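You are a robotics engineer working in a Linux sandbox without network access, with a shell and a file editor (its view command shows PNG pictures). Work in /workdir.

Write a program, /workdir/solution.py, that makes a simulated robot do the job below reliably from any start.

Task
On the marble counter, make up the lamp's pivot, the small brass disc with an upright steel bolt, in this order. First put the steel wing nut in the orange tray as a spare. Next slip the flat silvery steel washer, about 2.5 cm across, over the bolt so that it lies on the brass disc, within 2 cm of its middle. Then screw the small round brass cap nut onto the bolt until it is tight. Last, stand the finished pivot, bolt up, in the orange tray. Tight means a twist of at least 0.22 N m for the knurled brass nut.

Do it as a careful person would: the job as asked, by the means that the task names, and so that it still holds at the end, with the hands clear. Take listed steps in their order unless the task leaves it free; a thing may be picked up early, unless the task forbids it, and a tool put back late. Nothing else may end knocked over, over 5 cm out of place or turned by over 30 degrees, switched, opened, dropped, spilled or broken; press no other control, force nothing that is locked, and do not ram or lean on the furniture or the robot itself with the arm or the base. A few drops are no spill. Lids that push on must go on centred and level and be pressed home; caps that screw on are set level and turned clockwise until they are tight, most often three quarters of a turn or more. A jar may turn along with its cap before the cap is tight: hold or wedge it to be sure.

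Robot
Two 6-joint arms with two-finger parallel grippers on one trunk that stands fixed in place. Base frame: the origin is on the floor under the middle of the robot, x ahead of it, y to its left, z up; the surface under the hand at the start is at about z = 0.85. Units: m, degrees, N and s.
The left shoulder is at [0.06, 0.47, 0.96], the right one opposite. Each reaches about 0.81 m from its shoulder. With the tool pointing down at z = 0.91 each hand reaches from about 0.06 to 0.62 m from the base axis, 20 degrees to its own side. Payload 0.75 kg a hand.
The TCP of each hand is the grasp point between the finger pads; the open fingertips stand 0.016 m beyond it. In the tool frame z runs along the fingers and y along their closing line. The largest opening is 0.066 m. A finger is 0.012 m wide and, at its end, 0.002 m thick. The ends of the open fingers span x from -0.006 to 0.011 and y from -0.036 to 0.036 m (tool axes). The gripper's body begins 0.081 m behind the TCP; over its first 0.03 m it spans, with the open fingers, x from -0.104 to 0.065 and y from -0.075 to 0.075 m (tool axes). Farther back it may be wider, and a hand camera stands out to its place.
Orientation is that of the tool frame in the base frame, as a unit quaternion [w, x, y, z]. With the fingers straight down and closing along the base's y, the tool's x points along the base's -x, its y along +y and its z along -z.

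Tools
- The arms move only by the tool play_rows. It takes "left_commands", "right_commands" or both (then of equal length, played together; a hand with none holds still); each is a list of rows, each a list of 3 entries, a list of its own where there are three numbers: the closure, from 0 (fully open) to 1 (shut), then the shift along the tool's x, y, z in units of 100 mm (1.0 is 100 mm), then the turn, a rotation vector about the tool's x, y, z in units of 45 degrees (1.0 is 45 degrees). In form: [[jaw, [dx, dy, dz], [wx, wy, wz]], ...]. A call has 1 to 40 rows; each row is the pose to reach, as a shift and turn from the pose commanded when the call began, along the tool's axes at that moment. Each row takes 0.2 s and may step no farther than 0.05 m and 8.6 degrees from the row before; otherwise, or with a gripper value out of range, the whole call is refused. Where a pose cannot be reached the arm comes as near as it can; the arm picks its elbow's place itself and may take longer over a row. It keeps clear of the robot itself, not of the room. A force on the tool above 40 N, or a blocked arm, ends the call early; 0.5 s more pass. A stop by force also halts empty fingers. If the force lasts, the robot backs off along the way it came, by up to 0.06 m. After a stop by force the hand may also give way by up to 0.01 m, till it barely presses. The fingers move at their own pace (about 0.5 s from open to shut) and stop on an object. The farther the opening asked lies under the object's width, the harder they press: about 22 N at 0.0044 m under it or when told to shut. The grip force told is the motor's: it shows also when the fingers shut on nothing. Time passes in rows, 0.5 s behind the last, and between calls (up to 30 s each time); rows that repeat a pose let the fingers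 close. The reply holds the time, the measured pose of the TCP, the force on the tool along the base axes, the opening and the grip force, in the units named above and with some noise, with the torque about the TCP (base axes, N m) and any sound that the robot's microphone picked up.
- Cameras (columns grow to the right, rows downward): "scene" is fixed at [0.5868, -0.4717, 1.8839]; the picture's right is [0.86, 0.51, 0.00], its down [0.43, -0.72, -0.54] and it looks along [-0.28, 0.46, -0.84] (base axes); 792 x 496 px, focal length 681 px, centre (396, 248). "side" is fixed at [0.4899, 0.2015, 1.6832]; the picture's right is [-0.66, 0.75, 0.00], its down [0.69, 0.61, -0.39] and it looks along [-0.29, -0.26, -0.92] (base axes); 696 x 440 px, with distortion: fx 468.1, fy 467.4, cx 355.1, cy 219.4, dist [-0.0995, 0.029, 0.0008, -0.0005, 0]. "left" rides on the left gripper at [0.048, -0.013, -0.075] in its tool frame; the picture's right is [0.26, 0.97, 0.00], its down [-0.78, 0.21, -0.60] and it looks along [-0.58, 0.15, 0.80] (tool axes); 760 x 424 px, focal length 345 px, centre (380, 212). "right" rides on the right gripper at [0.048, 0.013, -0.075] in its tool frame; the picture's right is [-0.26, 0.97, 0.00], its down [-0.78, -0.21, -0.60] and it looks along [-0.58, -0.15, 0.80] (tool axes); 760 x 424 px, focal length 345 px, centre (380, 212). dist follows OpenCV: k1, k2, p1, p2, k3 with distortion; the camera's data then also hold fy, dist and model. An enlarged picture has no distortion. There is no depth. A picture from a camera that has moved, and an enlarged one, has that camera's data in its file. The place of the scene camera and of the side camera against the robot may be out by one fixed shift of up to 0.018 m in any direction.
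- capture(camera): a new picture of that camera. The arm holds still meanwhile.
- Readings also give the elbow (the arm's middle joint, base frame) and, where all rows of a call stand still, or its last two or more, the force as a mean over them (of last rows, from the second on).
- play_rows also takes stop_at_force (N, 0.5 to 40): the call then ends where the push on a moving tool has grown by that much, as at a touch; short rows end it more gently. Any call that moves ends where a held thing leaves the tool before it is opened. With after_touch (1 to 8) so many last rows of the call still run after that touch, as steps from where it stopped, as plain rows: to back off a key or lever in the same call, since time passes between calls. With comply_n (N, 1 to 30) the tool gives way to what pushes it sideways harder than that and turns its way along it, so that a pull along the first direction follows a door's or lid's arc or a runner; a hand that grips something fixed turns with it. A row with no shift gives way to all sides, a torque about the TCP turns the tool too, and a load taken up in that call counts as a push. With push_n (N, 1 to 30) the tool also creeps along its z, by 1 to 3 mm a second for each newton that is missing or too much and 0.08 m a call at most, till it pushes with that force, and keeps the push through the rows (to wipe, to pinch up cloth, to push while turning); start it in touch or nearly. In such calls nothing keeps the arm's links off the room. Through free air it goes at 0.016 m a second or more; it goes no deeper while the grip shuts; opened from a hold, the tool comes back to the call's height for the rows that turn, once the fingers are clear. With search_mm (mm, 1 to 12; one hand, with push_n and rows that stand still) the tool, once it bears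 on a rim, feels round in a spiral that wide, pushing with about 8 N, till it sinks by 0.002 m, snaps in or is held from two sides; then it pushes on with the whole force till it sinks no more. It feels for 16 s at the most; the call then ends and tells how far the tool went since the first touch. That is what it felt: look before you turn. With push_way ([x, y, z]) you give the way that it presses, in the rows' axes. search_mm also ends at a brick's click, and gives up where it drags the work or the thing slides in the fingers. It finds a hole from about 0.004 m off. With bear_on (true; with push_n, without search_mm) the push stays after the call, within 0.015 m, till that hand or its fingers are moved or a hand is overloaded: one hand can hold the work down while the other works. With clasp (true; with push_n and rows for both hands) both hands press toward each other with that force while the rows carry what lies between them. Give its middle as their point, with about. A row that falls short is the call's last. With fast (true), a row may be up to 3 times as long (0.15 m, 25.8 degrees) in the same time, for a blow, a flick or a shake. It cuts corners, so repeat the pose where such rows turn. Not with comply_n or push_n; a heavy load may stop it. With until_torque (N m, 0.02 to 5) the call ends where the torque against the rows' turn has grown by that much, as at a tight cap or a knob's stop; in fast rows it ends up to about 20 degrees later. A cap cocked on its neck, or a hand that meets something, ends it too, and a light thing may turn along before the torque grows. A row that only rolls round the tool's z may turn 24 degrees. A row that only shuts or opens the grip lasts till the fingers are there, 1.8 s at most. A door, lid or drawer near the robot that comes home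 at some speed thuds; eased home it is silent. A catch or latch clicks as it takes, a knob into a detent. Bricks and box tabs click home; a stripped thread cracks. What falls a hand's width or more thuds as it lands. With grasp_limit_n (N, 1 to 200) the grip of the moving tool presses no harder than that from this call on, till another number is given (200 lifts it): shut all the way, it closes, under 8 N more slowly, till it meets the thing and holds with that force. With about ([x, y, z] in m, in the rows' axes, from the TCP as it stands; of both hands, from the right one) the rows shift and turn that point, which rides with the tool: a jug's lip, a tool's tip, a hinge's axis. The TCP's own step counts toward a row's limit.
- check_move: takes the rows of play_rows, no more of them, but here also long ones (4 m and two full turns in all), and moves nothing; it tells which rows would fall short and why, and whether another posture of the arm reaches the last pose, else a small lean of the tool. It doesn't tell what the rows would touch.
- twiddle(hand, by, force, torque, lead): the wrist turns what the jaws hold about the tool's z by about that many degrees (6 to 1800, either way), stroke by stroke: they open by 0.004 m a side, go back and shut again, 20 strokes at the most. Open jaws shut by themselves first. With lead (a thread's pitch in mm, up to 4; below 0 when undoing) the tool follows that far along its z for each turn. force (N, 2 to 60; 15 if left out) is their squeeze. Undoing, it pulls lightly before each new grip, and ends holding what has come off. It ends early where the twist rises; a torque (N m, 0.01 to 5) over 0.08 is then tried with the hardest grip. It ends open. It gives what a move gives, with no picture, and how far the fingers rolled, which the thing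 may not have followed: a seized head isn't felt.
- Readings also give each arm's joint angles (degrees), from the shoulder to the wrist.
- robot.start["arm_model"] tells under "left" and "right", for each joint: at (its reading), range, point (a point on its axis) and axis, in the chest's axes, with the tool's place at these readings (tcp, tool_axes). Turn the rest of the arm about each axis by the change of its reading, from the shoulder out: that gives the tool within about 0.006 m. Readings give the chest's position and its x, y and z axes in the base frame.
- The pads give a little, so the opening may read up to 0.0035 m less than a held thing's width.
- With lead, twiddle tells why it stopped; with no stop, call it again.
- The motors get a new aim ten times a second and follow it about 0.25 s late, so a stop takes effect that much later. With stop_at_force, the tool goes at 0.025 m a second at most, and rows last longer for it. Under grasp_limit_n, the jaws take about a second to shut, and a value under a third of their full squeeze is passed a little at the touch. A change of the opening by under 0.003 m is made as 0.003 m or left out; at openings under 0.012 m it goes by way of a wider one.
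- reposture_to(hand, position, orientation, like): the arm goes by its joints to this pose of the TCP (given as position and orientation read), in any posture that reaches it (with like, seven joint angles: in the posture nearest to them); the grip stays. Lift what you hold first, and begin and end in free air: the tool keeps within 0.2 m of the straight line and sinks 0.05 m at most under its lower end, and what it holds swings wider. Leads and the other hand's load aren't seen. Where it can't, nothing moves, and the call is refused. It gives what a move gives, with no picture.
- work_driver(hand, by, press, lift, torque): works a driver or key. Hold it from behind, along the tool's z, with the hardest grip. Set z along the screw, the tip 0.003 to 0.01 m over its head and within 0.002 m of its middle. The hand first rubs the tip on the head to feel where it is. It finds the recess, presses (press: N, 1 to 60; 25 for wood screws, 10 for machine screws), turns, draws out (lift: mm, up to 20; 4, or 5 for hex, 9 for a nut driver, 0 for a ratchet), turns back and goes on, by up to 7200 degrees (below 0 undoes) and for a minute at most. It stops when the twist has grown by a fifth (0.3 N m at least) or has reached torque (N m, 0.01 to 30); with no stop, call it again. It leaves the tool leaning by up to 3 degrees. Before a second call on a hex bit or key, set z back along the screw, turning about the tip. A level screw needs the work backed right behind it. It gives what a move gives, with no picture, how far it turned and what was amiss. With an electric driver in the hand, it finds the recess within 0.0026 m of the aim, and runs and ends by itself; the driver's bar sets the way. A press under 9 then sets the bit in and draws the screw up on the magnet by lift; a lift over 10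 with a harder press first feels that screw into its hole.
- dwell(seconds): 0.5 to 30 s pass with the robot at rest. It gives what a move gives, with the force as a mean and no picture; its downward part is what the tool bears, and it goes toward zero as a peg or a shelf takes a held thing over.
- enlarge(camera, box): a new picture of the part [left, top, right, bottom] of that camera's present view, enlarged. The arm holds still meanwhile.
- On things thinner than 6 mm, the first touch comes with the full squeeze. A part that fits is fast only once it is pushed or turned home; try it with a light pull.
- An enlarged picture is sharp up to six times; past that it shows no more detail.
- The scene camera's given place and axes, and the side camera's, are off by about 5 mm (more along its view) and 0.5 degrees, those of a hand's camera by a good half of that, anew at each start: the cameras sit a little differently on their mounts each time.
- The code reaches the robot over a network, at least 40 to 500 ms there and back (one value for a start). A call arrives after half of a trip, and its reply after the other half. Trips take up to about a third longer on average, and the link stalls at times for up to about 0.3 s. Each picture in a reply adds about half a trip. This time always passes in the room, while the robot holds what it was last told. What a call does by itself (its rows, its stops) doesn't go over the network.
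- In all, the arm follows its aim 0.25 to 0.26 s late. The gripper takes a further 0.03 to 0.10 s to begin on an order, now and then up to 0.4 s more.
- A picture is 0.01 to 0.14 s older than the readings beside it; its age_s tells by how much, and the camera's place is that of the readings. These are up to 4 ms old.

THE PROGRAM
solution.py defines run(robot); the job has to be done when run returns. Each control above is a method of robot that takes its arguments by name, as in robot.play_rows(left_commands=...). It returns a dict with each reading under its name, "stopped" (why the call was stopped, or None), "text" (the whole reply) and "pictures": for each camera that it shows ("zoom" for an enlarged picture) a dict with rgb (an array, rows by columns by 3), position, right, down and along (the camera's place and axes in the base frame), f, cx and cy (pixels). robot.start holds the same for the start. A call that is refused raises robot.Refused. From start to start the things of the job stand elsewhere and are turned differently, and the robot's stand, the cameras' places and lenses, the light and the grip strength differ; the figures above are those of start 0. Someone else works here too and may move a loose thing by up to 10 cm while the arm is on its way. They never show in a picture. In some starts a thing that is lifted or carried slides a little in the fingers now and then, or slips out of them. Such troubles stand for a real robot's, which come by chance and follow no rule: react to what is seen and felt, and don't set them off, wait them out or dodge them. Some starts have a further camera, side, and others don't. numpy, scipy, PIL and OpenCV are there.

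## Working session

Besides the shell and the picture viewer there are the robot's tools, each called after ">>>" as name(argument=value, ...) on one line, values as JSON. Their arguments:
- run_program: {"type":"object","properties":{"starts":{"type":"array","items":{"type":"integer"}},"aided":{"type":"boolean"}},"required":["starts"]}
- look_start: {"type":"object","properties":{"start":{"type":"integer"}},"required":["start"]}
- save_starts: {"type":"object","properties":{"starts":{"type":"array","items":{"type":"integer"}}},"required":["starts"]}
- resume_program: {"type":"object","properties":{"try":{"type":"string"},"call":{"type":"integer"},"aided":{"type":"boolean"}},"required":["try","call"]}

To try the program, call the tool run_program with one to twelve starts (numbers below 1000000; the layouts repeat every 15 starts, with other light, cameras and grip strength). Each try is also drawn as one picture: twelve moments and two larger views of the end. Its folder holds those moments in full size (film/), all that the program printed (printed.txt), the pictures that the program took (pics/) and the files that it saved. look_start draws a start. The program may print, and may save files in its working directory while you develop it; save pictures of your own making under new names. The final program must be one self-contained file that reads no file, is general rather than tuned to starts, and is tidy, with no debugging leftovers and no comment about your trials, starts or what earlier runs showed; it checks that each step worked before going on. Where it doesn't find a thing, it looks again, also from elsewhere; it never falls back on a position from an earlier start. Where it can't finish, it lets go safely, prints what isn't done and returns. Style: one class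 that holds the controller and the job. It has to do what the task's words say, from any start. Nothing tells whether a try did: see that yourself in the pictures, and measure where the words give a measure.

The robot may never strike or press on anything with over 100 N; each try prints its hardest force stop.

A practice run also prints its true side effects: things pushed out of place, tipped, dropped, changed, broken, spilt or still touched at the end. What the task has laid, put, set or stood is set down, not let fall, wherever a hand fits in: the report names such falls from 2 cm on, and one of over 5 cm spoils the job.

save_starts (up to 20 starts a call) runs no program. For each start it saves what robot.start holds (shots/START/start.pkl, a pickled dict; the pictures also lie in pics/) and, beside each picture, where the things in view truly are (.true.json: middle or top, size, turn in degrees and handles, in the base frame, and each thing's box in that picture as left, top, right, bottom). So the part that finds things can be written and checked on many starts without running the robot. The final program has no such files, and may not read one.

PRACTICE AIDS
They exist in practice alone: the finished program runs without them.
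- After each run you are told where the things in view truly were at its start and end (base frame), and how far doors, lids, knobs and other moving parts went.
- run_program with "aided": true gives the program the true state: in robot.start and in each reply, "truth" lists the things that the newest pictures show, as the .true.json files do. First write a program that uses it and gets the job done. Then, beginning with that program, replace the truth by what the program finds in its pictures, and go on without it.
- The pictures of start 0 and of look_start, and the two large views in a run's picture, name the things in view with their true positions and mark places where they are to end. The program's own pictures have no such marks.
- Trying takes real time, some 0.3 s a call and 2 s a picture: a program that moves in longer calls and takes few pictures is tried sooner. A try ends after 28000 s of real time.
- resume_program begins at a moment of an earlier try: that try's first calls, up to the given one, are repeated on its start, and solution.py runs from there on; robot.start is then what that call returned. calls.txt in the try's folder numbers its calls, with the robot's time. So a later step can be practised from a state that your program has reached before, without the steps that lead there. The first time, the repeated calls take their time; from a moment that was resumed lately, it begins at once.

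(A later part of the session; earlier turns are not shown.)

```bash
cd /workdir; cat src/50_handle.py
```

```text
    # ------------------------------------------------------------ choosing a way

    def strain(self, hand, tool):
        """How near to its limits a pose takes an arm: zero when easy, infinite when out of reach."""
        angles = self.angles(hand, tool)
        margins = np.array([angles["lift"] - 12, angles["bend"] - 26, angles["flex"] - 15, 115 - angles["flex"],
                            80 - angles["swivel"], 170 - abs(angles["roll"])])
        if margins.min() < 0:
            return np.inf
        stretch = max(0.0, 50 - angles["bend"]) / 10    # an outstretched arm reads its friction as a great force
        return (np.maximum(1 - margins / 20, 0) ** 2).sum() + (angles["roll"] / 150) ** 2 + stretch ** 2

    def gaps(self, name, points):
        """The distances from some points to each of the things other than the named one."""
        return np.array([room(points, BULKS[other], frame) for other, frame in self.others(name)] + [1.0])

    def effort(self, hand, name, tool, span):
        """The strain of a tool pose, plus a price for bringing the open hand near to other things."""
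        strain = self.strain(hand, tool) if -41 < arccos(tool[2, 0]) - 90 < 46 and abs(tool[2, 1]) < 0.3 else np.inf
        if strain == np.inf:
            return strain
        gaps = self.gaps(name, carry(tool, hand_points(hand, span)))
        return strain + 3 * (np.maximum(1 - gaps / (15 * MM), 0) ** 3).sum() if gaps.min() > 0 else np.inf

    def easiest(self, hand, name, frames, hold, span):
        """The least effort with which a hand holds a thing at one of the poses or their like; and that pose."""
        yaws = range(0, 360, 360 if name in self.fallen else 180 if name == "wing nut" else 15)
        options = [frame @ upright(yaw=yaw) for frame in frames for yaw in yaws]
        efforts = [self.effort(hand, name, option @ np.linalg.inv(hold), span) for option in options]
        return min(zip(efforts, options), key=lambda each: each[0], default=(np.inf, None))

    def plan(self, name, start, goals, to_screw=False, limit=np.inf):
        """The best hand, hold and opening that take a thing from a start to a goal at under a price, or None."""
        leans = sorted((lean for lean in range(-30, 41, 10) if abs(lean) <= GRIPS[name].lean), key=abs)
        yaws = range(0, 360 if name in self.fallen else 180, 30 if name == "wing nut" else 180)
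        best, least = None, limit
        for yaw, lean, hand in [(0, 0, "left")] if to_screw else itertools.product(yaws, leans, HANDS):
            hold = grip_on(name, lean) @ upright(yaw=yaw)
            span = round(GRIPS[name].opening + 21 * np.sin(np.radians(yaw)) ** 2) * MM
            price = (lean / 25) ** 2 + 4 * (yaw % 180 > 0)
            for frames in ([start], goals):
                price += self.easiest(hand, name, frames, hold, span)[0] if price < least else np.inf
            if price < least:
                best, least = (hand, hold, span), price
        return best

    def free_spots(self, name, near):
        """Poses on the bare counter among the things: first those near to a place and far from what is lost."""
        def distance(place):
            return np.linalg.norm(place - near) + 3 * sum(
                max(0.0, 0.15 - np.linalg.norm(place - last)) for other, last in self.last_seen.items()
                if self.things.get(other, 0) is None)

        grid = grid_places(np.mgrid[0:MAP_SIZE[0]:30, 0:MAP_SIZE[1]:30].reshape(2, -1).T, MAP_CORNER)
        places = [place for place in grid if cv2.pointPolygonTest(self.area, place[:2], True) > -0.01
                  and not self.level(name, place) and self.gaps(name, [place]).min() > RADIUS[name] + 0.015]
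        return [upright(*place, yaw) for place in sorted(places, key=distance)[:12]
                for yaw in ((0, 120, 240) if name == "wing nut" else (0,))]

    def aloft(self, hand, tool, rise=0.0):
        """A pose drawn back along the fingers by a rise, and leaned outward as far as the arm needs to reach it."""
        tips = carry(tool, TIP)
        across = unit(np.cross(tips - self.arms[hand][0], UP))
        leaned = [turn(lean * across) @ tool[:3, :3] for lean in range(0, 40, 2)]
        options = [tips_at(tips + rise * axes[:, 2] / min(axes[2, 2], -0.5), axes) for axes in leaned]
        return next((option for option in options if self.strain(hand, option) < np.inf), options[0])

    def headroom(self, hand, tool):
        """How much higher a hand has to pass: well over everything when empty, just clear of it when loaded."""
        name = self.held[hand]
        if not name:
            return max(0.0, CLEAR_HEIGHT - carry(tool, TIP)[2])
        load = carry(self.hold, np.vstack(self.shape(name)))
        points = carry(tool, np.vstack([hand_points(hand, GRIPS[name].width * MM), load]))
        unseen = [box[5] * MM for other, frame in self.things.items() if frame is None for box in BULKS[other]]
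        rise = max(0.0, max(unseen, default=0) + CLEAR_GAP - points[:, 2].min())
        while self.gaps(name, points + rise * UP).min() < CLEAR_GAP:
            rise += 0.004
        return rise

    # ------------------------------------------------------------ handling

    def travel(self, hand, goal):
        """Rise and go across to a pose, or to a safe height over it."""
        start = self.where(hand)
        roll = self.angles(hand, goal)["roll"] - self.angles(hand, start)["roll"]
        route = [start] + path(start, goal, 0.0125, roll)
        leg, stride = (4, 0.015) if self.held[hand] else (12, 0.03)
        heights = maximum_filter1d([tool[2, 3] + self.headroom(hand, tool) for tool in route], 9)
        for k in [*range(0, len(route) - 1, leg), -1]:
            stop = self.aloft(hand, shifted(route[k], (heights[k] - route[k][2, 3]) * UP))
            if k or self.miss(hand, stop)[0][2] > 5 * MM:
                self.glide(hand, stop, stride if k else 0.012)
            lack = self.miss(hand, stop)[0][2]
            if lack > 6 * MM:
                self.nudge(hand, lack * UP)
            self.feel_hold(hand)

    def overlook(self, hand, tool):
        """Take the empty hand to where it looks down along its fingers at a tool pose; return the view."""
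        self.travel(hand, self.aloft(hand, tool, CLEAR_HEIGHT - carry(tool, TIP)[2]))
        return self.look(hand)

    def park(self, hand):
        rest = tips_at(REST[hand], pointing(0))
        if np.linalg.norm(self.miss(hand, rest)[0]) > 0.05:
            self.travel(hand, rest)

    def make_way(self, hand):
        self.park("left" if hand == "right" else "right")

    def reach_round(self, hand, name, hold, heights):
        """Lower the open fingers round a thing, with a look from each of the heights; return the height left."""
        grip = np.linalg.inv(hold)
        for height in heights:
            self.settle(hand, self.aloft(hand, self.things[name] @ grip, height), 1.5 * MM, 3 * MM)
            view = self.look(hand)
            if not self.behind_bolt(view, name):
                self.sight(view, name)
        deeper = 3 * MM * (name == "washer")
        return self.alight(hand, shifted(self.things[name] @ grip, -deeper * UP), 6 * MM + deeper, 0.6 * MM) - deeper

    def pick(self, name, hand, hold, span):
        """Grip a thing with the given hold, and feel that it is between the fingers."""
        self.make_way(hand)
        self.things[name] = self.easiest(hand, name, [self.things[name]], hold, span)[1]
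        self.opening[hand] = self.span = span
        self.sight(self.overlook(hand, self.things[name] @ np.linalg.inv(hold)), name)
        if self.reach_round(hand, name, hold, (0.035, 0.012)) > 5 * MM:
            raise RuntimeError(f"the fingers met something over the {name}")
        self.set_opening(hand, 0.0)
        if self.width(hand) < 8 * MM:
            raise RuntimeError(f"the fingers missed the {name}")
        self.held[hand], self.hold = name, hold

    def relay(self, name, goals, to_screw=False, limit=np.inf):
        """Unless one grip takes a thing to a goal at under a price, move it to a free spot from where one does."""
        start = self.things[name]
        if self.plan(name, start, goals(start), to_screw, limit):
            return
        for stop in self.free_spots(name, MEETING if to_screw else MEETING * [1, 0, 0]):
            way = self.plan(name, stop, goals(stop), to_screw, limit) and self.plan(name, start, [stop], limit=limit)
            if way:
                self.pick(name, *way)
                self.put(way[0], [stop])
                return

    def fetch(self, name, goals, to_screw=False):
        """Pick a thing up so that it can go to one of the goals, if need be by way of a free spot; return the hand."""
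        self.relay(name, goals, to_screw)
        start = self.things[name]
        way = self.plan(name, start, goals(start), to_screw)
        if way is None:
            self.lose(name, start[:3, 3])
            raise RuntimeError(f"the {name} is out of reach")
        self.pick(name, *way)
        return way[0]

    def hover(self, hand, goals, base=None):
        """Carry the held thing to over the easiest of the goals, given in a base thing's frame; return that goal."""
        origin = self.things.get(base, np.eye(4))
        effort, goal = self.easiest(hand, self.held[hand], [origin @ goal for goal in goals], self.hold, self.span)
        if effort == np.inf:
            raise RuntimeError(f"the place for the {self.held[hand]} is out of reach")
        self.travel(hand, goal @ np.linalg.inv(self.hold))
        return np.linalg.inv(origin) @ goal

    def land(self, hand, goal, base=None):
        """Line the held thing up over the base's top and lower it to the goal; return the height left."""
        top = {"tray": TRAY_RIM, "pivot": BOLT_TOP, None: 0.0}[base] - goal[2, 3]
        for last in (False, True):
            view = self.look(hand)
            self.sight_hold(view)
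            if base:
                self.sight(view, base)
            tool = self.things.get(base, np.eye(4)) @ goal @ np.linalg.inv(self.hold)
            if not last:
                self.settle(hand, shifted(tool, (top + 8 * MM) * UP), 1.2 * MM)
        entry = max(top - 4 * MM, 0.0)
        left = self.alight(hand, shifted(tool, entry * UP), top + 6 * MM - entry, 0.4 * MM if base else MM)
        return self.lower(hand, tool) if entry > MM else left

    def release(self, hand):
        """Open the fingers, lift them clear and return a view of where they were."""
        name = self.held[hand]
        if name:
            self.part_with(hand)
        self.set_opening(hand, max(self.opening[hand], self.span))
        return self.overlook(hand, self.where(hand))

    def put(self, hand, goals, base=None):
        """Set the held thing down at one of the goals, and see that it stands there."""
        name = self.held[hand]
        goal = self.hover(hand, goals, base)
        if self.land(hand, goal, base) > 6 * MM:
            raise RuntimeError(f"the {name} caught on something on its way down")
        self.feel_hold(hand)
        view = self.release(hand)
        for each in filter(None, (base, name)):
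            self.sight(view, each)

    def stand_up(self, name, tilt):
        """Set a fallen thing down on a free spot, as near to upright as the hand can lean."""
        points = np.vstack(self.fallen[name])
        spots = self.free_spots(name, MEETING * [1, 0.4, 0])[:4]
        for swing in np.linspace(min(tilt, 80), 0, 9):
            axes = turn([0, -swing, 0])
            leaning = pose(axes, -np.r_[(axes @ points.mean(0))[:2], (points @ axes[2]).min()])
            goals = [frame @ upright(yaw=yaw) @ leaning for frame in spots for yaw in range(0, 360, 30)]
            way = self.plan(name, self.things[name], goals)
            if way:
                self.pick(name, *way)
                goal = self.hover(way[0], goals)
                self.land(way[0], goal)
                self.release(way[0])
                self.lose(name, carry(goal, points.mean(0)))
                return
        self.lose(name, self.things[name][:3, 3])
        raise RuntimeError(f"the fallen {name} is out of reach")

    def find(self, name):
        """Find a thing if it is lost from sight, and stand it up if it has fallen; the wing nut may lie."""
        if name in self.fallen and name != "wing nut":
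            self.lose(name, self.things[name][:3, 3])
        for _ in range(4):
            tilt = self.search(name) if self.things[name] is None else 0.0
            if not tilt or name == "wing nut":
                return
            self.stand_up(name, tilt)
        raise RuntimeError(f"the {name} does not stay upright")

    def let_go(self, hand):
        """Set the held thing down by touch alone, right under the hand."""
        tool = self.where(hand)
        self.lower(hand, shifted(tool, -carry(tool, TIP)[2] * UP))
        self.release(hand)

    def clear_hands(self):
        """Set down whatever is carried, and lift both hands clear."""
        for hand in HANDS:
            name = self.held[hand]
            try:
                if name:
                    self.put(hand, self.free_spots(name, self.things[name][:3, 3])[:6])
                elif self.opening[hand] == 0 or self.headroom(hand, self.where(hand)) > 0.02:
                    self.release(hand)
            finally:
                if self.held[hand]:
                    self.let_go(hand)
```

```bash
cd /workdir; cat src/60_job.py
```

```text
    # ------------------------------------------------------------ the steps

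    def offset(self, name, base):
        """Where a thing stands in another's frame."""
        return carry(np.linalg.inv(self.things[base]), self.things[name][:3, 3])

    def pivot_goal(self):
        """Where the pivot is to stand in the tray's frame: at the end that the wing nut leaves free."""
        return upright(-17 * MM * np.sign(self.offset("wing nut", "tray")[0]), 0, TRAY_FLOOR)

    def placed(self, name, base):
        """Whether a thing lies round the bolt, or at its own end of the tray's floor."""
        offset = self.offset(name, base)[:2]
        if name == "wing nut":
            points = carry(self.things[name], np.vstack(self.shape(name)))
            gap = np.linalg.norm((points - (self.things[base] @ self.pivot_goal())[:3, 3])[:, :2], axis=1).min()
            return all(np.abs(offset) < TRAY_INSIDE) and gap > RADIUS["pivot"] - MM
        if name == "pivot":
            return all(np.abs(offset - self.pivot_goal()[:2, 3]) < 8 * MM)
        return all(np.abs(offset) < 4 * MM)

    def move(self, name, goals, base):
        """Take a thing to one of the goals, which are given in a base thing's frame, or see that it is there."""
        self.find(base)
        self.find(name)
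        if self.placed(name, base):
            place = self.things[name][:3, 3]
            hand = "left" if place[1] > 0 else "right"
            self.make_way(hand)
            view = self.overlook(hand, tips_at(place - [0.03, 0, 0], pointing(0)))
            self.sight(view, base)
            self.sight(view, name)
        else:
            self.put(self.fetch(name, lambda _: [self.things[base] @ goal for goal in goals]), goals, base)
        if not self.placed(name, base):
            raise RuntimeError(f"the {name} has missed its place")

    def stow_wing_nut(self):
        """Put the wing nut at one end of the tray, which leaves the other for the pivot."""
        self.move("wing nut", [upright(end * MM, 0, TRAY_FLOOR, yaw)
                               for end in (-34, 34) for yaw in range(45, 136, 15)], "tray")

    def ready_pivot(self):
        """Have the pivot stand where the left hand can work on it from straight above."""
        self.find("pivot")
        if not self.plan("cap nut", *self.screwing_place(self.things["pivot"]), to_screw=True):
            spots = [frame for frame in self.free_spots("pivot", MEETING)
                     if self.plan("cap nut", *self.screwing_place(frame), to_screw=True)][:3]
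            if not spots:
                raise RuntimeError("there is no room to work on the pivot")
            self.put(self.fetch("pivot", lambda _: spots), spots)

    @staticmethod
    def screwing_place(pivot):
        """The cap nut's start and goals, over and on the bolt of a pivot that stands at that pose."""
        return pivot @ upright(z=BOLT_TOP + 0.03), [pivot @ upright(z=BOLT_TOP)]

    def lay_washer(self):
        """Carry the washer down the bolt to the disc; from then on it counts as a part of the pivot."""
        self.ready_pivot()
        self.move("washer", [upright(z=DISC_TOP + 3 * MM)], "pivot")
        del self.things["washer"]

    def wrist_roll(self):
        return self.angles("left", self.where("left"))["roll"]

    def wind_back(self):
        """Roll the left wrist back to its stop; return by how much."""
        angle = -WRIST_STOP - self.wrist_roll()
        self.roll("left", angle)
        return angle

    def stroke(self, force):
        """Turn the gripped nut as far as the wrist goes, pressing the pivot down so that it stays."""
        self.press("left", force)
        self.roll("left", 2 * WRIST_STOP, PITCH, 8.0)
        self.press("left", -force)

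    def pivot_follows(self):
        """Lift the nut a little; tell whether the pivot comes along."""
        seated, pivot = self.where("left"), self.things["pivot"]
        self.settle("left", shifted(seated, 10 * MM * UP), 2 * MM)
        view = self.close_up(self.look("left"), pivot[:3, 3], 0.11)
        lifted = self.where("left") @ np.linalg.inv(seated) @ pivot
        stays, follows = (refit("pivot", [view], frame, 12 * MM)[1] for frame in (pivot, lifted))
        return follows > max(stays, GOOD_FIT["pivot"] - 0.15)

    def start_nut(self):
        """Set the cap nut on the bolt and turn it until it has taken the thread."""
        entry = upright(z=BOLT_TOP - 4 * MM)
        self.fetch("cap nut", lambda _: [self.things["pivot"] @ entry], to_screw=True)
        for _ in range(3):
            goal = self.hover("left", [entry], "pivot")
            self.look("left")
            self.land("left", goal @ upright(yaw=-self.wind_back()), "pivot")
            self.stroke(6)
            seated = self.where("left")
            if self.pivot_follows():
                self.lower("left", seated)
                self.held["left"] = None
                self.set_opening("left", GRIPS["cap nut"].opening * MM)
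                del self.things["cap nut"]
                return
        raise RuntimeError("the cap nut does not take the thread")

    def nut_height(self, view):
        """How high the cap nut's foot stands on the bolt; if it is not there, look for it."""
        frame = self.things["pivot"] @ upright(z=(BOLT_TOP + THREAD_END) / 2)
        frame, quality, _ = fit([self.close_up(view, frame[:3, 3], 0.06)], SHAPES["cap nut"], frame, [0, 0, 8 * MM])
        if quality < GOOD_FIT["cap nut"] / 2:
            self.lose("cap nut", self.last_seen.get("cap nut", frame[:3, 3]))
            self.find("cap nut")
            raise RuntimeError("the cap nut is not on the bolt")
        self.things.pop("cap nut", None)
        return frame[2, 3]

    def run_nut_down(self):
        """Turn the nut, stroke by stroke, until it has stayed at the end of the thread for two strokes."""
        self.opening["left"] = GRIPS["cap nut"].opening * MM
        if self.headroom("left", self.where("left")) < 0.02:
            self.make_way("left")
            self.travel("left", tips_at(self.things["pivot"][:3, 3], pointing(0)))
        force, heights = 9, [BOLT_TOP]
        for _ in range(18):
            self.roll("left", -self.wrist_roll())
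            view = self.look("left")
            self.sight(view, "pivot", 6 * MM)
            heights.append(self.nut_height(view))
            if sum(height < THREAD_END + 1.8 * MM for height in heights) > 2:
                return
            if heights[-1] > max(heights[-2] - 0.5 * MM, THREAD_END + 1.8 * MM):
                force = min(force + 2, 15)
            self.things["pivot"] = upright(*self.things["pivot"][:3, 3], heading(-self.where("left")[:, 0]))
            grip = upright(z=heights[-1] - 2 * MM) @ np.linalg.inv(grip_on("cap nut"))
            shift, spin = self.miss("left", self.things["pivot"] @ grip)
            if np.linalg.norm(shift[:2]) > 2 * MM or not -3.5 * MM < shift[2] < 6 * MM or np.linalg.norm(spin) > 2:
                self.reach_round("left", "pivot", np.linalg.inv(grip), (0.012,))
            self.wind_back()
            self.set_opening("left", 0.0)
            if self.width("left") < 20 * MM:
                raise RuntimeError("the fingers missed the cap nut")
            self.stroke(force)
            self.set_opening("left", GRIPS["cap nut"].opening * MM)
        raise RuntimeError("the cap nut does not run down")

    def offer(self, disc, shift, across):
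        """Have the left hand bring the pivot to a shift from a pose, which is given in the right tool's frame."""
        self.settle("left", shifted(self.where("right") @ disc, shift) @ np.linalg.inv(self.hold), across, 1.5 * MM)
        self.feel_hold("left")

    def twist(self, axis):
        """Turn the nut until the twist between the hands is ample or the grip yields; return the highest twist."""
        twists, width = [0.0], self.width("left")
        while sum(twist > TIGHT / 2 for twist in twists) < 9 and self.wrist_roll() < WRIST_STOP - 5:
            self.roll("left", 5.0, pace=3.0)
            twists.append((np.array(self.state["left_wrist_torque"]) - self.state["right_wrist_torque"]) @ axis / 2)
            ample = max(twists) > np.clip(twists[-1] + 0.02, 1.3 * TIGHT, 1.7 * TIGHT)
            if ample or self.width("left") < width - 1.2 * MM:
                break
        return max(twists)

    def tighten(self):
        """Hold the disc by its rim in the right hand, and turn the nut with the left; return the twist reached."""
        self.fetch("pivot", lambda start: [start], to_screw=True)
        away = heading(MEETING - self.arms["right"][0])
        jaws = pointing(away, 47)
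        axis, forward = -jaws[:, 0], jaws[:, 2]
        axes = pointing(away - 75, -43, away) @ self.hold[:3, :3]
        ready = pose(axes, MEETING + 0.03 * axis)
        self.travel("left", ready @ np.linalg.inv(self.hold))
        self.sight_hold(self.look("left"))
        self.settle("left", ready @ np.linalg.inv(self.hold), 1.5 * MM)
        self.opening["right"] = OPENING
        self.travel("right", tips_at(MEETING - 0.07 * forward, jaws))
        between = TIP + [2 * MM, 0, -0.03]
        disc = pose(jaws.T @ axes, between)
        try:
            for ahead in (-0.04, 0.0, 0.03):
                self.look("right")
                self.settle("right", tips_at(MEETING + ahead * forward, jaws), 2.5 * MM, 3 * MM)
            self.relax("right")
            for above in (0.018, 0.009):
                self.sight_hold(self.look("left"))
                believed = self.where("left") @ self.hold
                seen, quality, _ = fit([self.look("right")], SHAPES["pivot"], believed, [5 * MM] * 3)
                if quality < GOOD_FIT["pivot"] - 0.1:
                    raise RuntimeError("the disc does not show between the fingers")
                disc[:3, 3] = between + (believed - seen)[:3, 3] @ jaws
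                self.offer(disc, above * axis, 0.4 * MM)
            self.offer(disc, 0 * axis, MM)
            self.offer(disc, 0.012 * forward, MM)
            self.relax("left")
            self.set_opening("right", 0.0)
            if self.width("right") < 58 * MM:
                raise RuntimeError("the fingers missed the disc's rim")
            return self.twist(axis)
        finally:
            self.set_opening("right", OPENING)
            self.relax("right")
            for above in (0.0, 0.015, 0.03):
                if ((self.where("left") @ self.hold - self.where("right") @ disc)[:3, 3]) @ axis < above + 6 * MM:
                    self.offer(disc, above * axis, 2 * MM)
            self.settle("right", tips_at(MEETING - 0.07 * forward, jaws), 0.01, 0.01)
            self.park("right")

    def screw_nut(self):
        """Start the cap nut if it still lies loose, run it down the thread and tighten it.

        The joints' friction blurs the twist that is read, so a narrow margin counts only after new grips."""
        self.ready_pivot()
        if self.things.get("cap nut") is not None:
            self.start_nut()
        self.run_nut_down()
        self.twists.append(self.tighten())
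        print(f"Twist on the cap nut: {self.twists[-1]:.2f} N m.")
        if max(self.twists) < TIGHT * np.interp(len(self.twists), [1, 3], [1.3, 1.1]):
            raise RuntimeError("the cap nut is not surely tight yet")

    def unstow_pivot(self):
        """Set the pivot back on the counter if it is in the tray, where it may hide the wing nut or rest on it."""
        self.find("pivot")
        if self.level("pivot", self.things["pivot"][:3, 3]):
            spots = self.free_spots("pivot", MEETING * [1, 0, 0])[:6]
            self.put(self.fetch("pivot", lambda _: spots), spots)

    def stow_pivot(self):
        """See that the wing nut is still in the tray, and stand the pivot beside it."""
        try:
            self.stow_wing_nut()
        except RuntimeError:
            self.clear_hands()
            self.unstow_pivot()
            raise
        self.find("pivot")
        if not self.placed("pivot", "tray"):
            for limit in MILD_PRICES:
                self.relay("pivot", lambda _: [self.things["tray"] @ self.pivot_goal()], limit=limit)
        self.move("pivot", [self.pivot_goal()], "tray")

    def withdraw(self):
        for hand in HANDS:
            self.park(hand)

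    def attempt(self, step):
        """Do a step, beginning again with empty hands whatever goes wrong; tell whether it worked."""
        for _ in range(12):
            try:
                self.clear_hands()
                step()
                return True
            except Exception as trouble:
                print(f"Trouble: {trouble}.")
        return False

    def work(self):
        """Do the steps in their order, take the hands clear and tell what is not done."""
        steps = [(self.survey, "find the things"),
                 (self.stow_wing_nut, "put the wing nut in the tray"),
                 (self.lay_washer, "slip the washer over the bolt"),
                 (self.screw_nut, "screw the cap nut tight"),
                 (self.stow_pivot, "stand the pivot in the tray"),
                 (self.stow_pivot, "see that both stand in the tray")]
        while steps and self.attempt(steps[0][0]):
            print(f"Done: {steps.pop(0)[1]}.")
        if not self.attempt(self.withdraw):
            steps.append((self.withdraw, "take the hands clear"))
        for _, task in steps:
            print(f"Not done: {task}.")


def run(robot):
    PivotJob(robot).work()
```

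```bash
cd /workdir; cat src/10_geometry.py
```

```text
"""Makes up the lamp's pivot: wing nut into the tray, washer and cap nut onto the bolt, pivot into the tray.

The hand cameras map the marble's pattern and then read their true poses off it, which makes up for the
soft joints. Poses are 4 x 4 matrices in the counter frame: the base frame, raised to the marble.
"""
import collections
import functools
import itertools
from types import SimpleNamespace

import cv2
import numpy as np
from scipy.ndimage import maximum_filter1d
from scipy.spatial.transform import Rotation

MM = 0.001
HANDS = ("left", "right")
UP = np.array([0.0, 0.0, 1.0])
COUNTER_HEIGHT = 0.85                   # roughly, in the base frame
OPENING = 66 * MM
TIP = np.array([2.8, 0.0, 16.0]) * MM   # middle between the fingertips, tool frame
MAP_CORNER = np.array([0.12, -0.34])
MAP_SIZE = (1160, 1600)
MAP_STEP = 0.5 * MM


# ---------------------------------------------------------------- poses

def pose(rotation=np.eye(3), position=(0, 0, 0)):
    result = np.eye(4)
    result[:3, :3], result[:3, 3] = rotation, position
    return result


def turn(vector):
    """Rotation matrix of a rotation vector in degrees."""
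    return Rotation.from_rotvec(np.asarray(vector, float), degrees=True).as_matrix()


def turn_of(rotation):
    return Rotation.from_matrix(rotation).as_rotvec(degrees=True)


def carry(frame, points):
    """Points given in a frame, in the axes in which that frame is given."""
    return np.asarray(points) @ frame[:3, :3].T + frame[:3, 3]


def shifted(frame, shift):
    return pose(frame[:3, :3], frame[:3, 3] + shift)


def nudged(frame, step):
    return pose(turn(step[3:6]) @ frame[:3, :3], frame[:3, 3] + step[:3])


def pointing(yaw, lean=0.0, toward=None):
    """Tool axes: fingers down, camera looking along the heading yaw; then leaned to point toward a heading."""
    across = turn([0, 0, yaw if toward is None else toward])[:, 1]
    return turn(-lean * across) @ turn([0, 0, yaw]) @ np.diag([-1.0, 1.0, -1.0])


def tips_at(point, axes):
    """The TCP pose that puts the middle of the fingertips at a point."""
    return pose(axes, np.asarray(point) - axes @ TIP)


def upright(x=0.0, y=0.0, z=0.0, yaw=0.0):
    return pose(turn([0, 0, yaw]), (x, y, z))


def path(start, goal, stride=0.03, roll=0.0):
    """Evenly spaced poses from start (left out) to goal, with so much of the turn made round the tool's z."""
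    shift = goal[:3, 3] - start[:3, 3]
    spin = turn_of(goal[:3, :3] @ turn([0, 0, -roll]) @ start[:3, :3].T)
    count = int(max(np.linalg.norm(shift) / stride, (np.linalg.norm(spin) + abs(roll)) / 8)) + 1
    return [nudged(start, part * np.r_[shift, spin]) @ upright(yaw=part * roll)
            for part in np.linspace(0, 1, count + 1)[1:]]


# ---------------------------------------------------------------- pictures
# A view is a dict: rgb, the camera matrix K and the camera's pose T in the counter frame.

def camera_pose(picture):
    axes = np.array([picture["right"], picture["down"], picture["along"]]).T
    return pose(Rotation.from_matrix(axes).as_matrix(), picture["position"])


def view_of(picture, frame):
    """The view of a picture that was taken from a pose, free of distortion."""
    matrix = np.array([[picture["f"], 0, picture["cx"] - 0.5],
                       [0, picture.get("fy", picture["f"]), picture["cy"] - 0.5],
                       [0, 0, 1]])
    rgb = np.ascontiguousarray(picture["rgb"])
    if picture.get("dist") is not None:
        rgb = cv2.undistort(rgb, matrix, np.asarray(picture["dist"], float))
    return {"rgb": rgb, "K": matrix, "T": frame}


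def project(view, points):
    rays = (np.asarray(points) - view["T"][:3, 3]) @ view["T"][:3, :3] @ view["K"].T
    return rays[..., :2] / np.maximum(rays[..., 2:], 1e-6)


def on_plane(view, pixels, height=0.0):
    """Where the rays of the pixels meet a level plane."""
    rays = np.c_[pixels, np.ones(len(pixels))] @ np.linalg.inv(view["K"]).T @ view["T"][:3, :3].T
    return view["T"][:3, 3] + rays * (height - view["T"][2, 3]) / rays[:, 2:]


def from_above(view, image, corner, size, height=0.0):
    """An image of the view redrawn on a level grid: columns along x, rows along y."""
    grid = np.c_[np.eye(3)[:, :2] * MAP_STEP, np.r_[corner, height] - view["T"][:3, 3]]
    warp = view["K"] @ view["T"][:3, :3].T @ grid
    flat = cv2.warpPerspective(image, warp, size, flags=cv2.INTER_LINEAR | cv2.WARP_INVERSE_MAP)
    depth = np.add.outer(warp[2, 1] * np.arange(size[1]), warp[2, 0] * np.arange(size[0])) + warp[2, 2]
    flat[depth <= 0] = 0
    return flat


def sample(image, pixels):
    pixels = np.clip(pixels, -9, 9999).astype(np.float32)
    return cv2.remap(image, pixels[..., 0], pixels[..., 1], cv2.INTER_LINEAR)


def blur(image, sigma):
    return cv2.GaussianBlur(image.astype(np.float32), (0, 0), sigma)


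# ---------------------------------------------------------------- the marble's pattern

def pattern(view, corner, size):
    """The marble's fine pattern seen from above, evened out in contrast, and where it is valid."""
    rgb = blur(view["rgb"], 0.7)
    high, low = rgb.max(2), rgb.min(2)
    marble = (high > 0.35 * np.percentile(high, 95)) & (low > 0.55 * high) & (low < 250)
    marble = cv2.erode(marble.astype(np.float32), np.ones((5, 5)), borderValue=0)
    grey = from_above(view, np.log(0.4 * rgb[..., 1] + 0.6 * rgb[..., 2] + 5), corner, size)
    valid = (from_above(view, marble, corner, size) > 0.99).astype(np.float32)

    def mean(image, sigma):
        return blur(image * valid, sigma) / (blur(valid, sigma) + 1e-4)

    detail = mean(grey, 1.2) - mean(grey, 6)
    return valid * detail / np.sqrt(mean(detail ** 2, 10) + 0.008 ** 2), valid


def consistent(first, second, tolerance):
    """The point pairs that one homography explains."""
    if len(first) >= 12:
        _, keep = cv2.findHomography(first, second, cv2.RANSAC, tolerance)
        if keep is not None and keep.sum() >= 12:
            return first[keep.ravel() > 0], second[keep.ravel() > 0]
    return np.zeros((0, 2)), np.zeros((0, 2))


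def keypoints(detail, valid):
    image = np.clip(128 + 50 * cv2.pyrDown(detail), 0, 255).astype(np.uint8)
    points, features = cv2.SIFT_create(3000).detectAndCompute(image, (cv2.pyrDown(valid) > 0.99).astype(np.uint8))
    return 2 * np.array([point.pt for point in points]).reshape(-1, 2), features


def rough_matches(first, second):
    """Like places in two sets of keypoints, however these are turned or shifted."""
    pairs = np.zeros((0, 2), int)
    if min(len(first[0]), len(second[0])) > 12:
        found = cv2.BFMatcher().knnMatch(first[1], second[1], k=2)
        pairs = np.array([(a.queryIdx, a.trainIdx) for a, b in found if a.distance < 0.8 * b.distance], int)
    a, b = first[0][pairs.reshape(-1, 2)[:, 0]], second[0][pairs.reshape(-1, 2)[:, 1]]
    near = np.linalg.norm(a - b, axis=1) < 0.15 / MAP_STEP
    return consistent(a[near], b[near], 3.0)


def fine_matches(first, second, reach, half=16, spacing=20):
    """Like places in two patterns that lie within reach (pixels) of each other."""
    shared = cv2.blur(first[1] * second[1], (2 * half + 1, 2 * half + 1))
    edge = half + reach
    pairs = []
    for y, x in np.argwhere(shared[edge:-edge:spacing, edge:-edge:spacing] > 0.75) * spacing + edge:
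        likeness = cv2.matchTemplate(second[0][y - edge:y + edge + 1, x - edge:x + edge + 1],
                                     first[0][y - half:y + half + 1, x - half:x + half + 1], cv2.TM_CCOEFF_NORMED)
        _, peak, _, (i, j) = cv2.minMaxLoc(likeness)
        if 0.5 < peak < 0.9999 and 0 < min(i, j) and max(i, j) < 2 * reach:
            before, after = likeness[[j, j - 1], [i - 1, i]], likeness[[j, j + 1], [i + 1, i]]
            fine = (before - after) / (2 * (before + after - 2 * peak) - 1e-9)
            pairs.append((x, y, x + i - reach + fine[0], y + j - reach + fine[1]))
    pairs = np.array(pairs, float).reshape(-1, 4)
    return consistent(pairs[:, :2], pairs[:, 2:], 1.0)


def plane_motion(view, pixels):
    """The pixels' places on the counter, their change with the camera's pose, and their coarseness."""
    places = on_plane(view, pixels)
    rays = places - view["T"][:3, 3]
    motion = np.concatenate([np.broadcast_to(np.eye(3), (len(rays), 3, 3)),
                             np.cross(np.eye(3), rays[:, None]).transpose(0, 2, 1) * np.pi / 180], axis=2)
    slide = motion[:, :2] - (rays[:, :2] / rays[:, 2:])[:, :, None] * motion[:, 2:]
    coarse = (rays ** 2).sum(1) / np.abs(rays[:, 2]) / view["K"][0, 0]
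    return places[:, :2], slide, 0.08 * MM + 0.15 * coarse


def robust_rows(slide, gap, noise):
    """Least-squares rows for gaps of a given noise, with outliers weighted down."""
    size = np.linalg.norm(gap, axis=1) / noise
    weight = 1 / noise / np.sqrt(1 + (size / max(1.0, 1.5 * np.median(size))) ** 2)
    return (slide * weight[:, None, None]).reshape(-1, slide.shape[2]), (gap * weight[:, None]).ravel()


def adjust(views, read, ties):
    """Move the cameras, from near their read poses, until tied pixels show the same places."""
    count = len(views)
    trust = np.tile([1 / (6 * MM)] * 3 + [1 / 4.0] * 3, count)
    height = np.tile([0, 0, 1e6, 0, 0, 0], count)
    for _ in range(12):
        drift = np.concatenate([np.r_[view["T"][:3, 3] - frame[:3, 3], turn_of(view["T"][:3, :3] @ frame[:3, :3].T)]
                                for view, frame in zip(views, read)])
        normal = np.diag(trust ** 2) + np.outer(height, height)
        pull = normal @ drift
        for a, b, pixels_a, pixels_b in ties:
            place_a, slide_a, noise_a = plane_motion(views[a], pixels_a)
            place_b, slide_b, noise_b = plane_motion(views[b], pixels_b)
            rows, gap = robust_rows(np.concatenate([slide_a, -slide_b], axis=2), place_a - place_b,
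                                    np.hypot(noise_a, noise_b))
            slots = np.r_[6 * a:6 * a + 6, 6 * b:6 * b + 6]
            normal[np.ix_(slots, slots)] += rows.T @ rows
            pull[slots] += rows.T @ gap
        for view, step in zip(views, np.linalg.solve(normal, -pull).reshape(-1, 6)):
            view["T"] = nudged(view["T"], step)


def grid_places(cells, corner):
    return np.c_[cells * MAP_STEP + corner, np.zeros(len(cells))]


def tie_together(views):
    """Find the true poses of overlapping views of the marble; return the views that are tied in."""
    read = [view["T"] for view in views]
    ties = []
    for rough in (True, False):
        patterns = [pattern(view, MAP_CORNER, MAP_SIZE) for view in views]
        points = [keypoints(*each) for each in patterns] if rough else None
        ties = []
        for a, b in itertools.combinations(range(len(views)), 2):
            cells = rough_matches(points[a], points[b]) if rough else fine_matches(patterns[a], patterns[b], 6)
            if len(cells[0]):
                ties.append((a, b, project(views[a], grid_places(cells[0], MAP_CORNER)),
                             project(views[b], grid_places(cells[1], MAP_CORNER))))
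        adjust(views, read, ties)
    return [view for k, view in enumerate(views) if any(k in tie[:2] for tie in ties)]


def mosaic(views):
    """One pattern of the whole counter; sharper views count for more."""
    total, weights = np.zeros((2,) + MAP_SIZE[::-1], np.float32)
    x, y = (MAP_CORNER[k] + MAP_STEP * np.arange(MAP_SIZE[k]) for k in (0, 1))
    for view in views:
        detail, valid = pattern(view, MAP_CORNER, MAP_SIZE)
        eye = view["T"][:3, 3]
        coarse = (np.add.outer((y - eye[1]) ** 2, (x - eye[0]) ** 2) + eye[2] ** 2) / eye[2] / view["K"][0, 0]
        weight = valid / (0.5 + coarse / MM) ** 2
        total += weight * detail
        weights += weight
    return total / (weights + 1e-6), (weights > 0).astype(np.float32)


def locate_camera(view, marble):
    """Correct the view's pose by the map of the marble; tell whether that worked."""
    guess = view["T"]
    eye, ahead = guess[:3, 3], guess[:2, 2] / max(np.linalg.norm(guess[:2, 2]), 0.3)
    side = int(np.clip(2.2 * eye[2], 0.28, 0.45) / MAP_STEP)
    middle = (eye[:2] + ahead * max(0.6 * eye[2], 0.1) - MAP_CORNER) / MAP_STEP
    x, y = np.clip(middle - side / 2, 0, np.array(MAP_SIZE) - side).astype(int)
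    corner = MAP_CORNER + MAP_STEP * np.array([x, y])
    known = [layer[y:y + side, x:x + side] for layer in marble]

    def improve(match):
        seen, mapped = match(pattern(view, corner, (side, side)))
        if not len(seen):
            return None
        pixels, targets = project(view, grid_places(seen, corner)), grid_places(mapped, corner)[:, :2]
        trust = np.diag([1 / (5 * MM)] * 3 + [1 / 2.0] * 3)
        for _ in range(6):
            places, slide, noise = plane_motion(view, pixels)
            rows, gap = robust_rows(slide, places - targets, noise)
            drift = np.r_[view["T"][:3, 3] - eye, turn_of(view["T"][:3, :3] @ guess[:3, :3].T)]
            step = np.linalg.lstsq(np.vstack([rows, trust]), -np.r_[gap, trust @ drift], rcond=None)[0]
            view["T"] = nudged(view["T"], step)
        if np.median(np.linalg.norm(places - targets, axis=1) / noise) > 1.5:
            return None
        return np.median(np.linalg.norm(seen - mapped, axis=1))

    for match in (lambda seen: fine_matches(seen, known, 12),
                  lambda seen: rough_matches(keypoints(*seen), keypoints(*known))):
        moved = improve(match)
        if moved is not None and (moved < 1.5 or improve(lambda seen: fine_matches(seen, known, 4)) is not None):
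            return True
        view["T"] = guess
    return False


# ---------------------------------------------------------------- the fingers

def mount_by_fingers(view, width):
    """The camera's true pose in the tool frame, from the dark fingertips; and how clear they were."""
    points, ahead = [], []
    for side in (-1, 1):
        corners = np.array([[10.5, 4.2, 6], [7.7, 1.4, 16], [7.7, 0, 16], [-2.1, 0, 16], [-9.1, 1.9, -4]]) * MM
        corners[:, 1] = side * (corners[:, 1] + width / 2)
        for k in (0, 2, 3):
            edge = corners[k + 1] - corners[k]
            points += [corners[k] + edge * part for part in np.linspace(0.1, 0.9 if k == 2 else 0.5, 12)]
            ahead += [edge * 0.01 * side] * 12
    points = np.array(points)
    along = project(view, points + ahead) - project(view, points)
    outward = along[:, ::-1] * [-1, 1] / np.linalg.norm(along, axis=1)[:, None]
    light = np.minimum(view["rgb"].max(2) / np.percentile(view["rgb"].max(2), 80), 0.8)
    offset, clear = np.zeros(3), 0.0
    for step, count in ((0.9 * MM, 12), (0.3 * MM, 5), (0.08 * MM, 6)):
        gap = max(1.0, step * view["K"][0, 0] / 0.1)
        offsets = offset + step * np.array(list(itertools.product(range(-count, count + 1), repeat=3)))
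        pixels = project(view, points - offsets[:, None])
        smooth = blur(light, gap * 0.6)
        scores = (sample(smooth, pixels + gap * outward) - sample(smooth, pixels - gap * outward)).mean(1)
        offset, clear = offsets[scores.argmax()], scores.max()
    return shifted(view["T"], offset), clear
```

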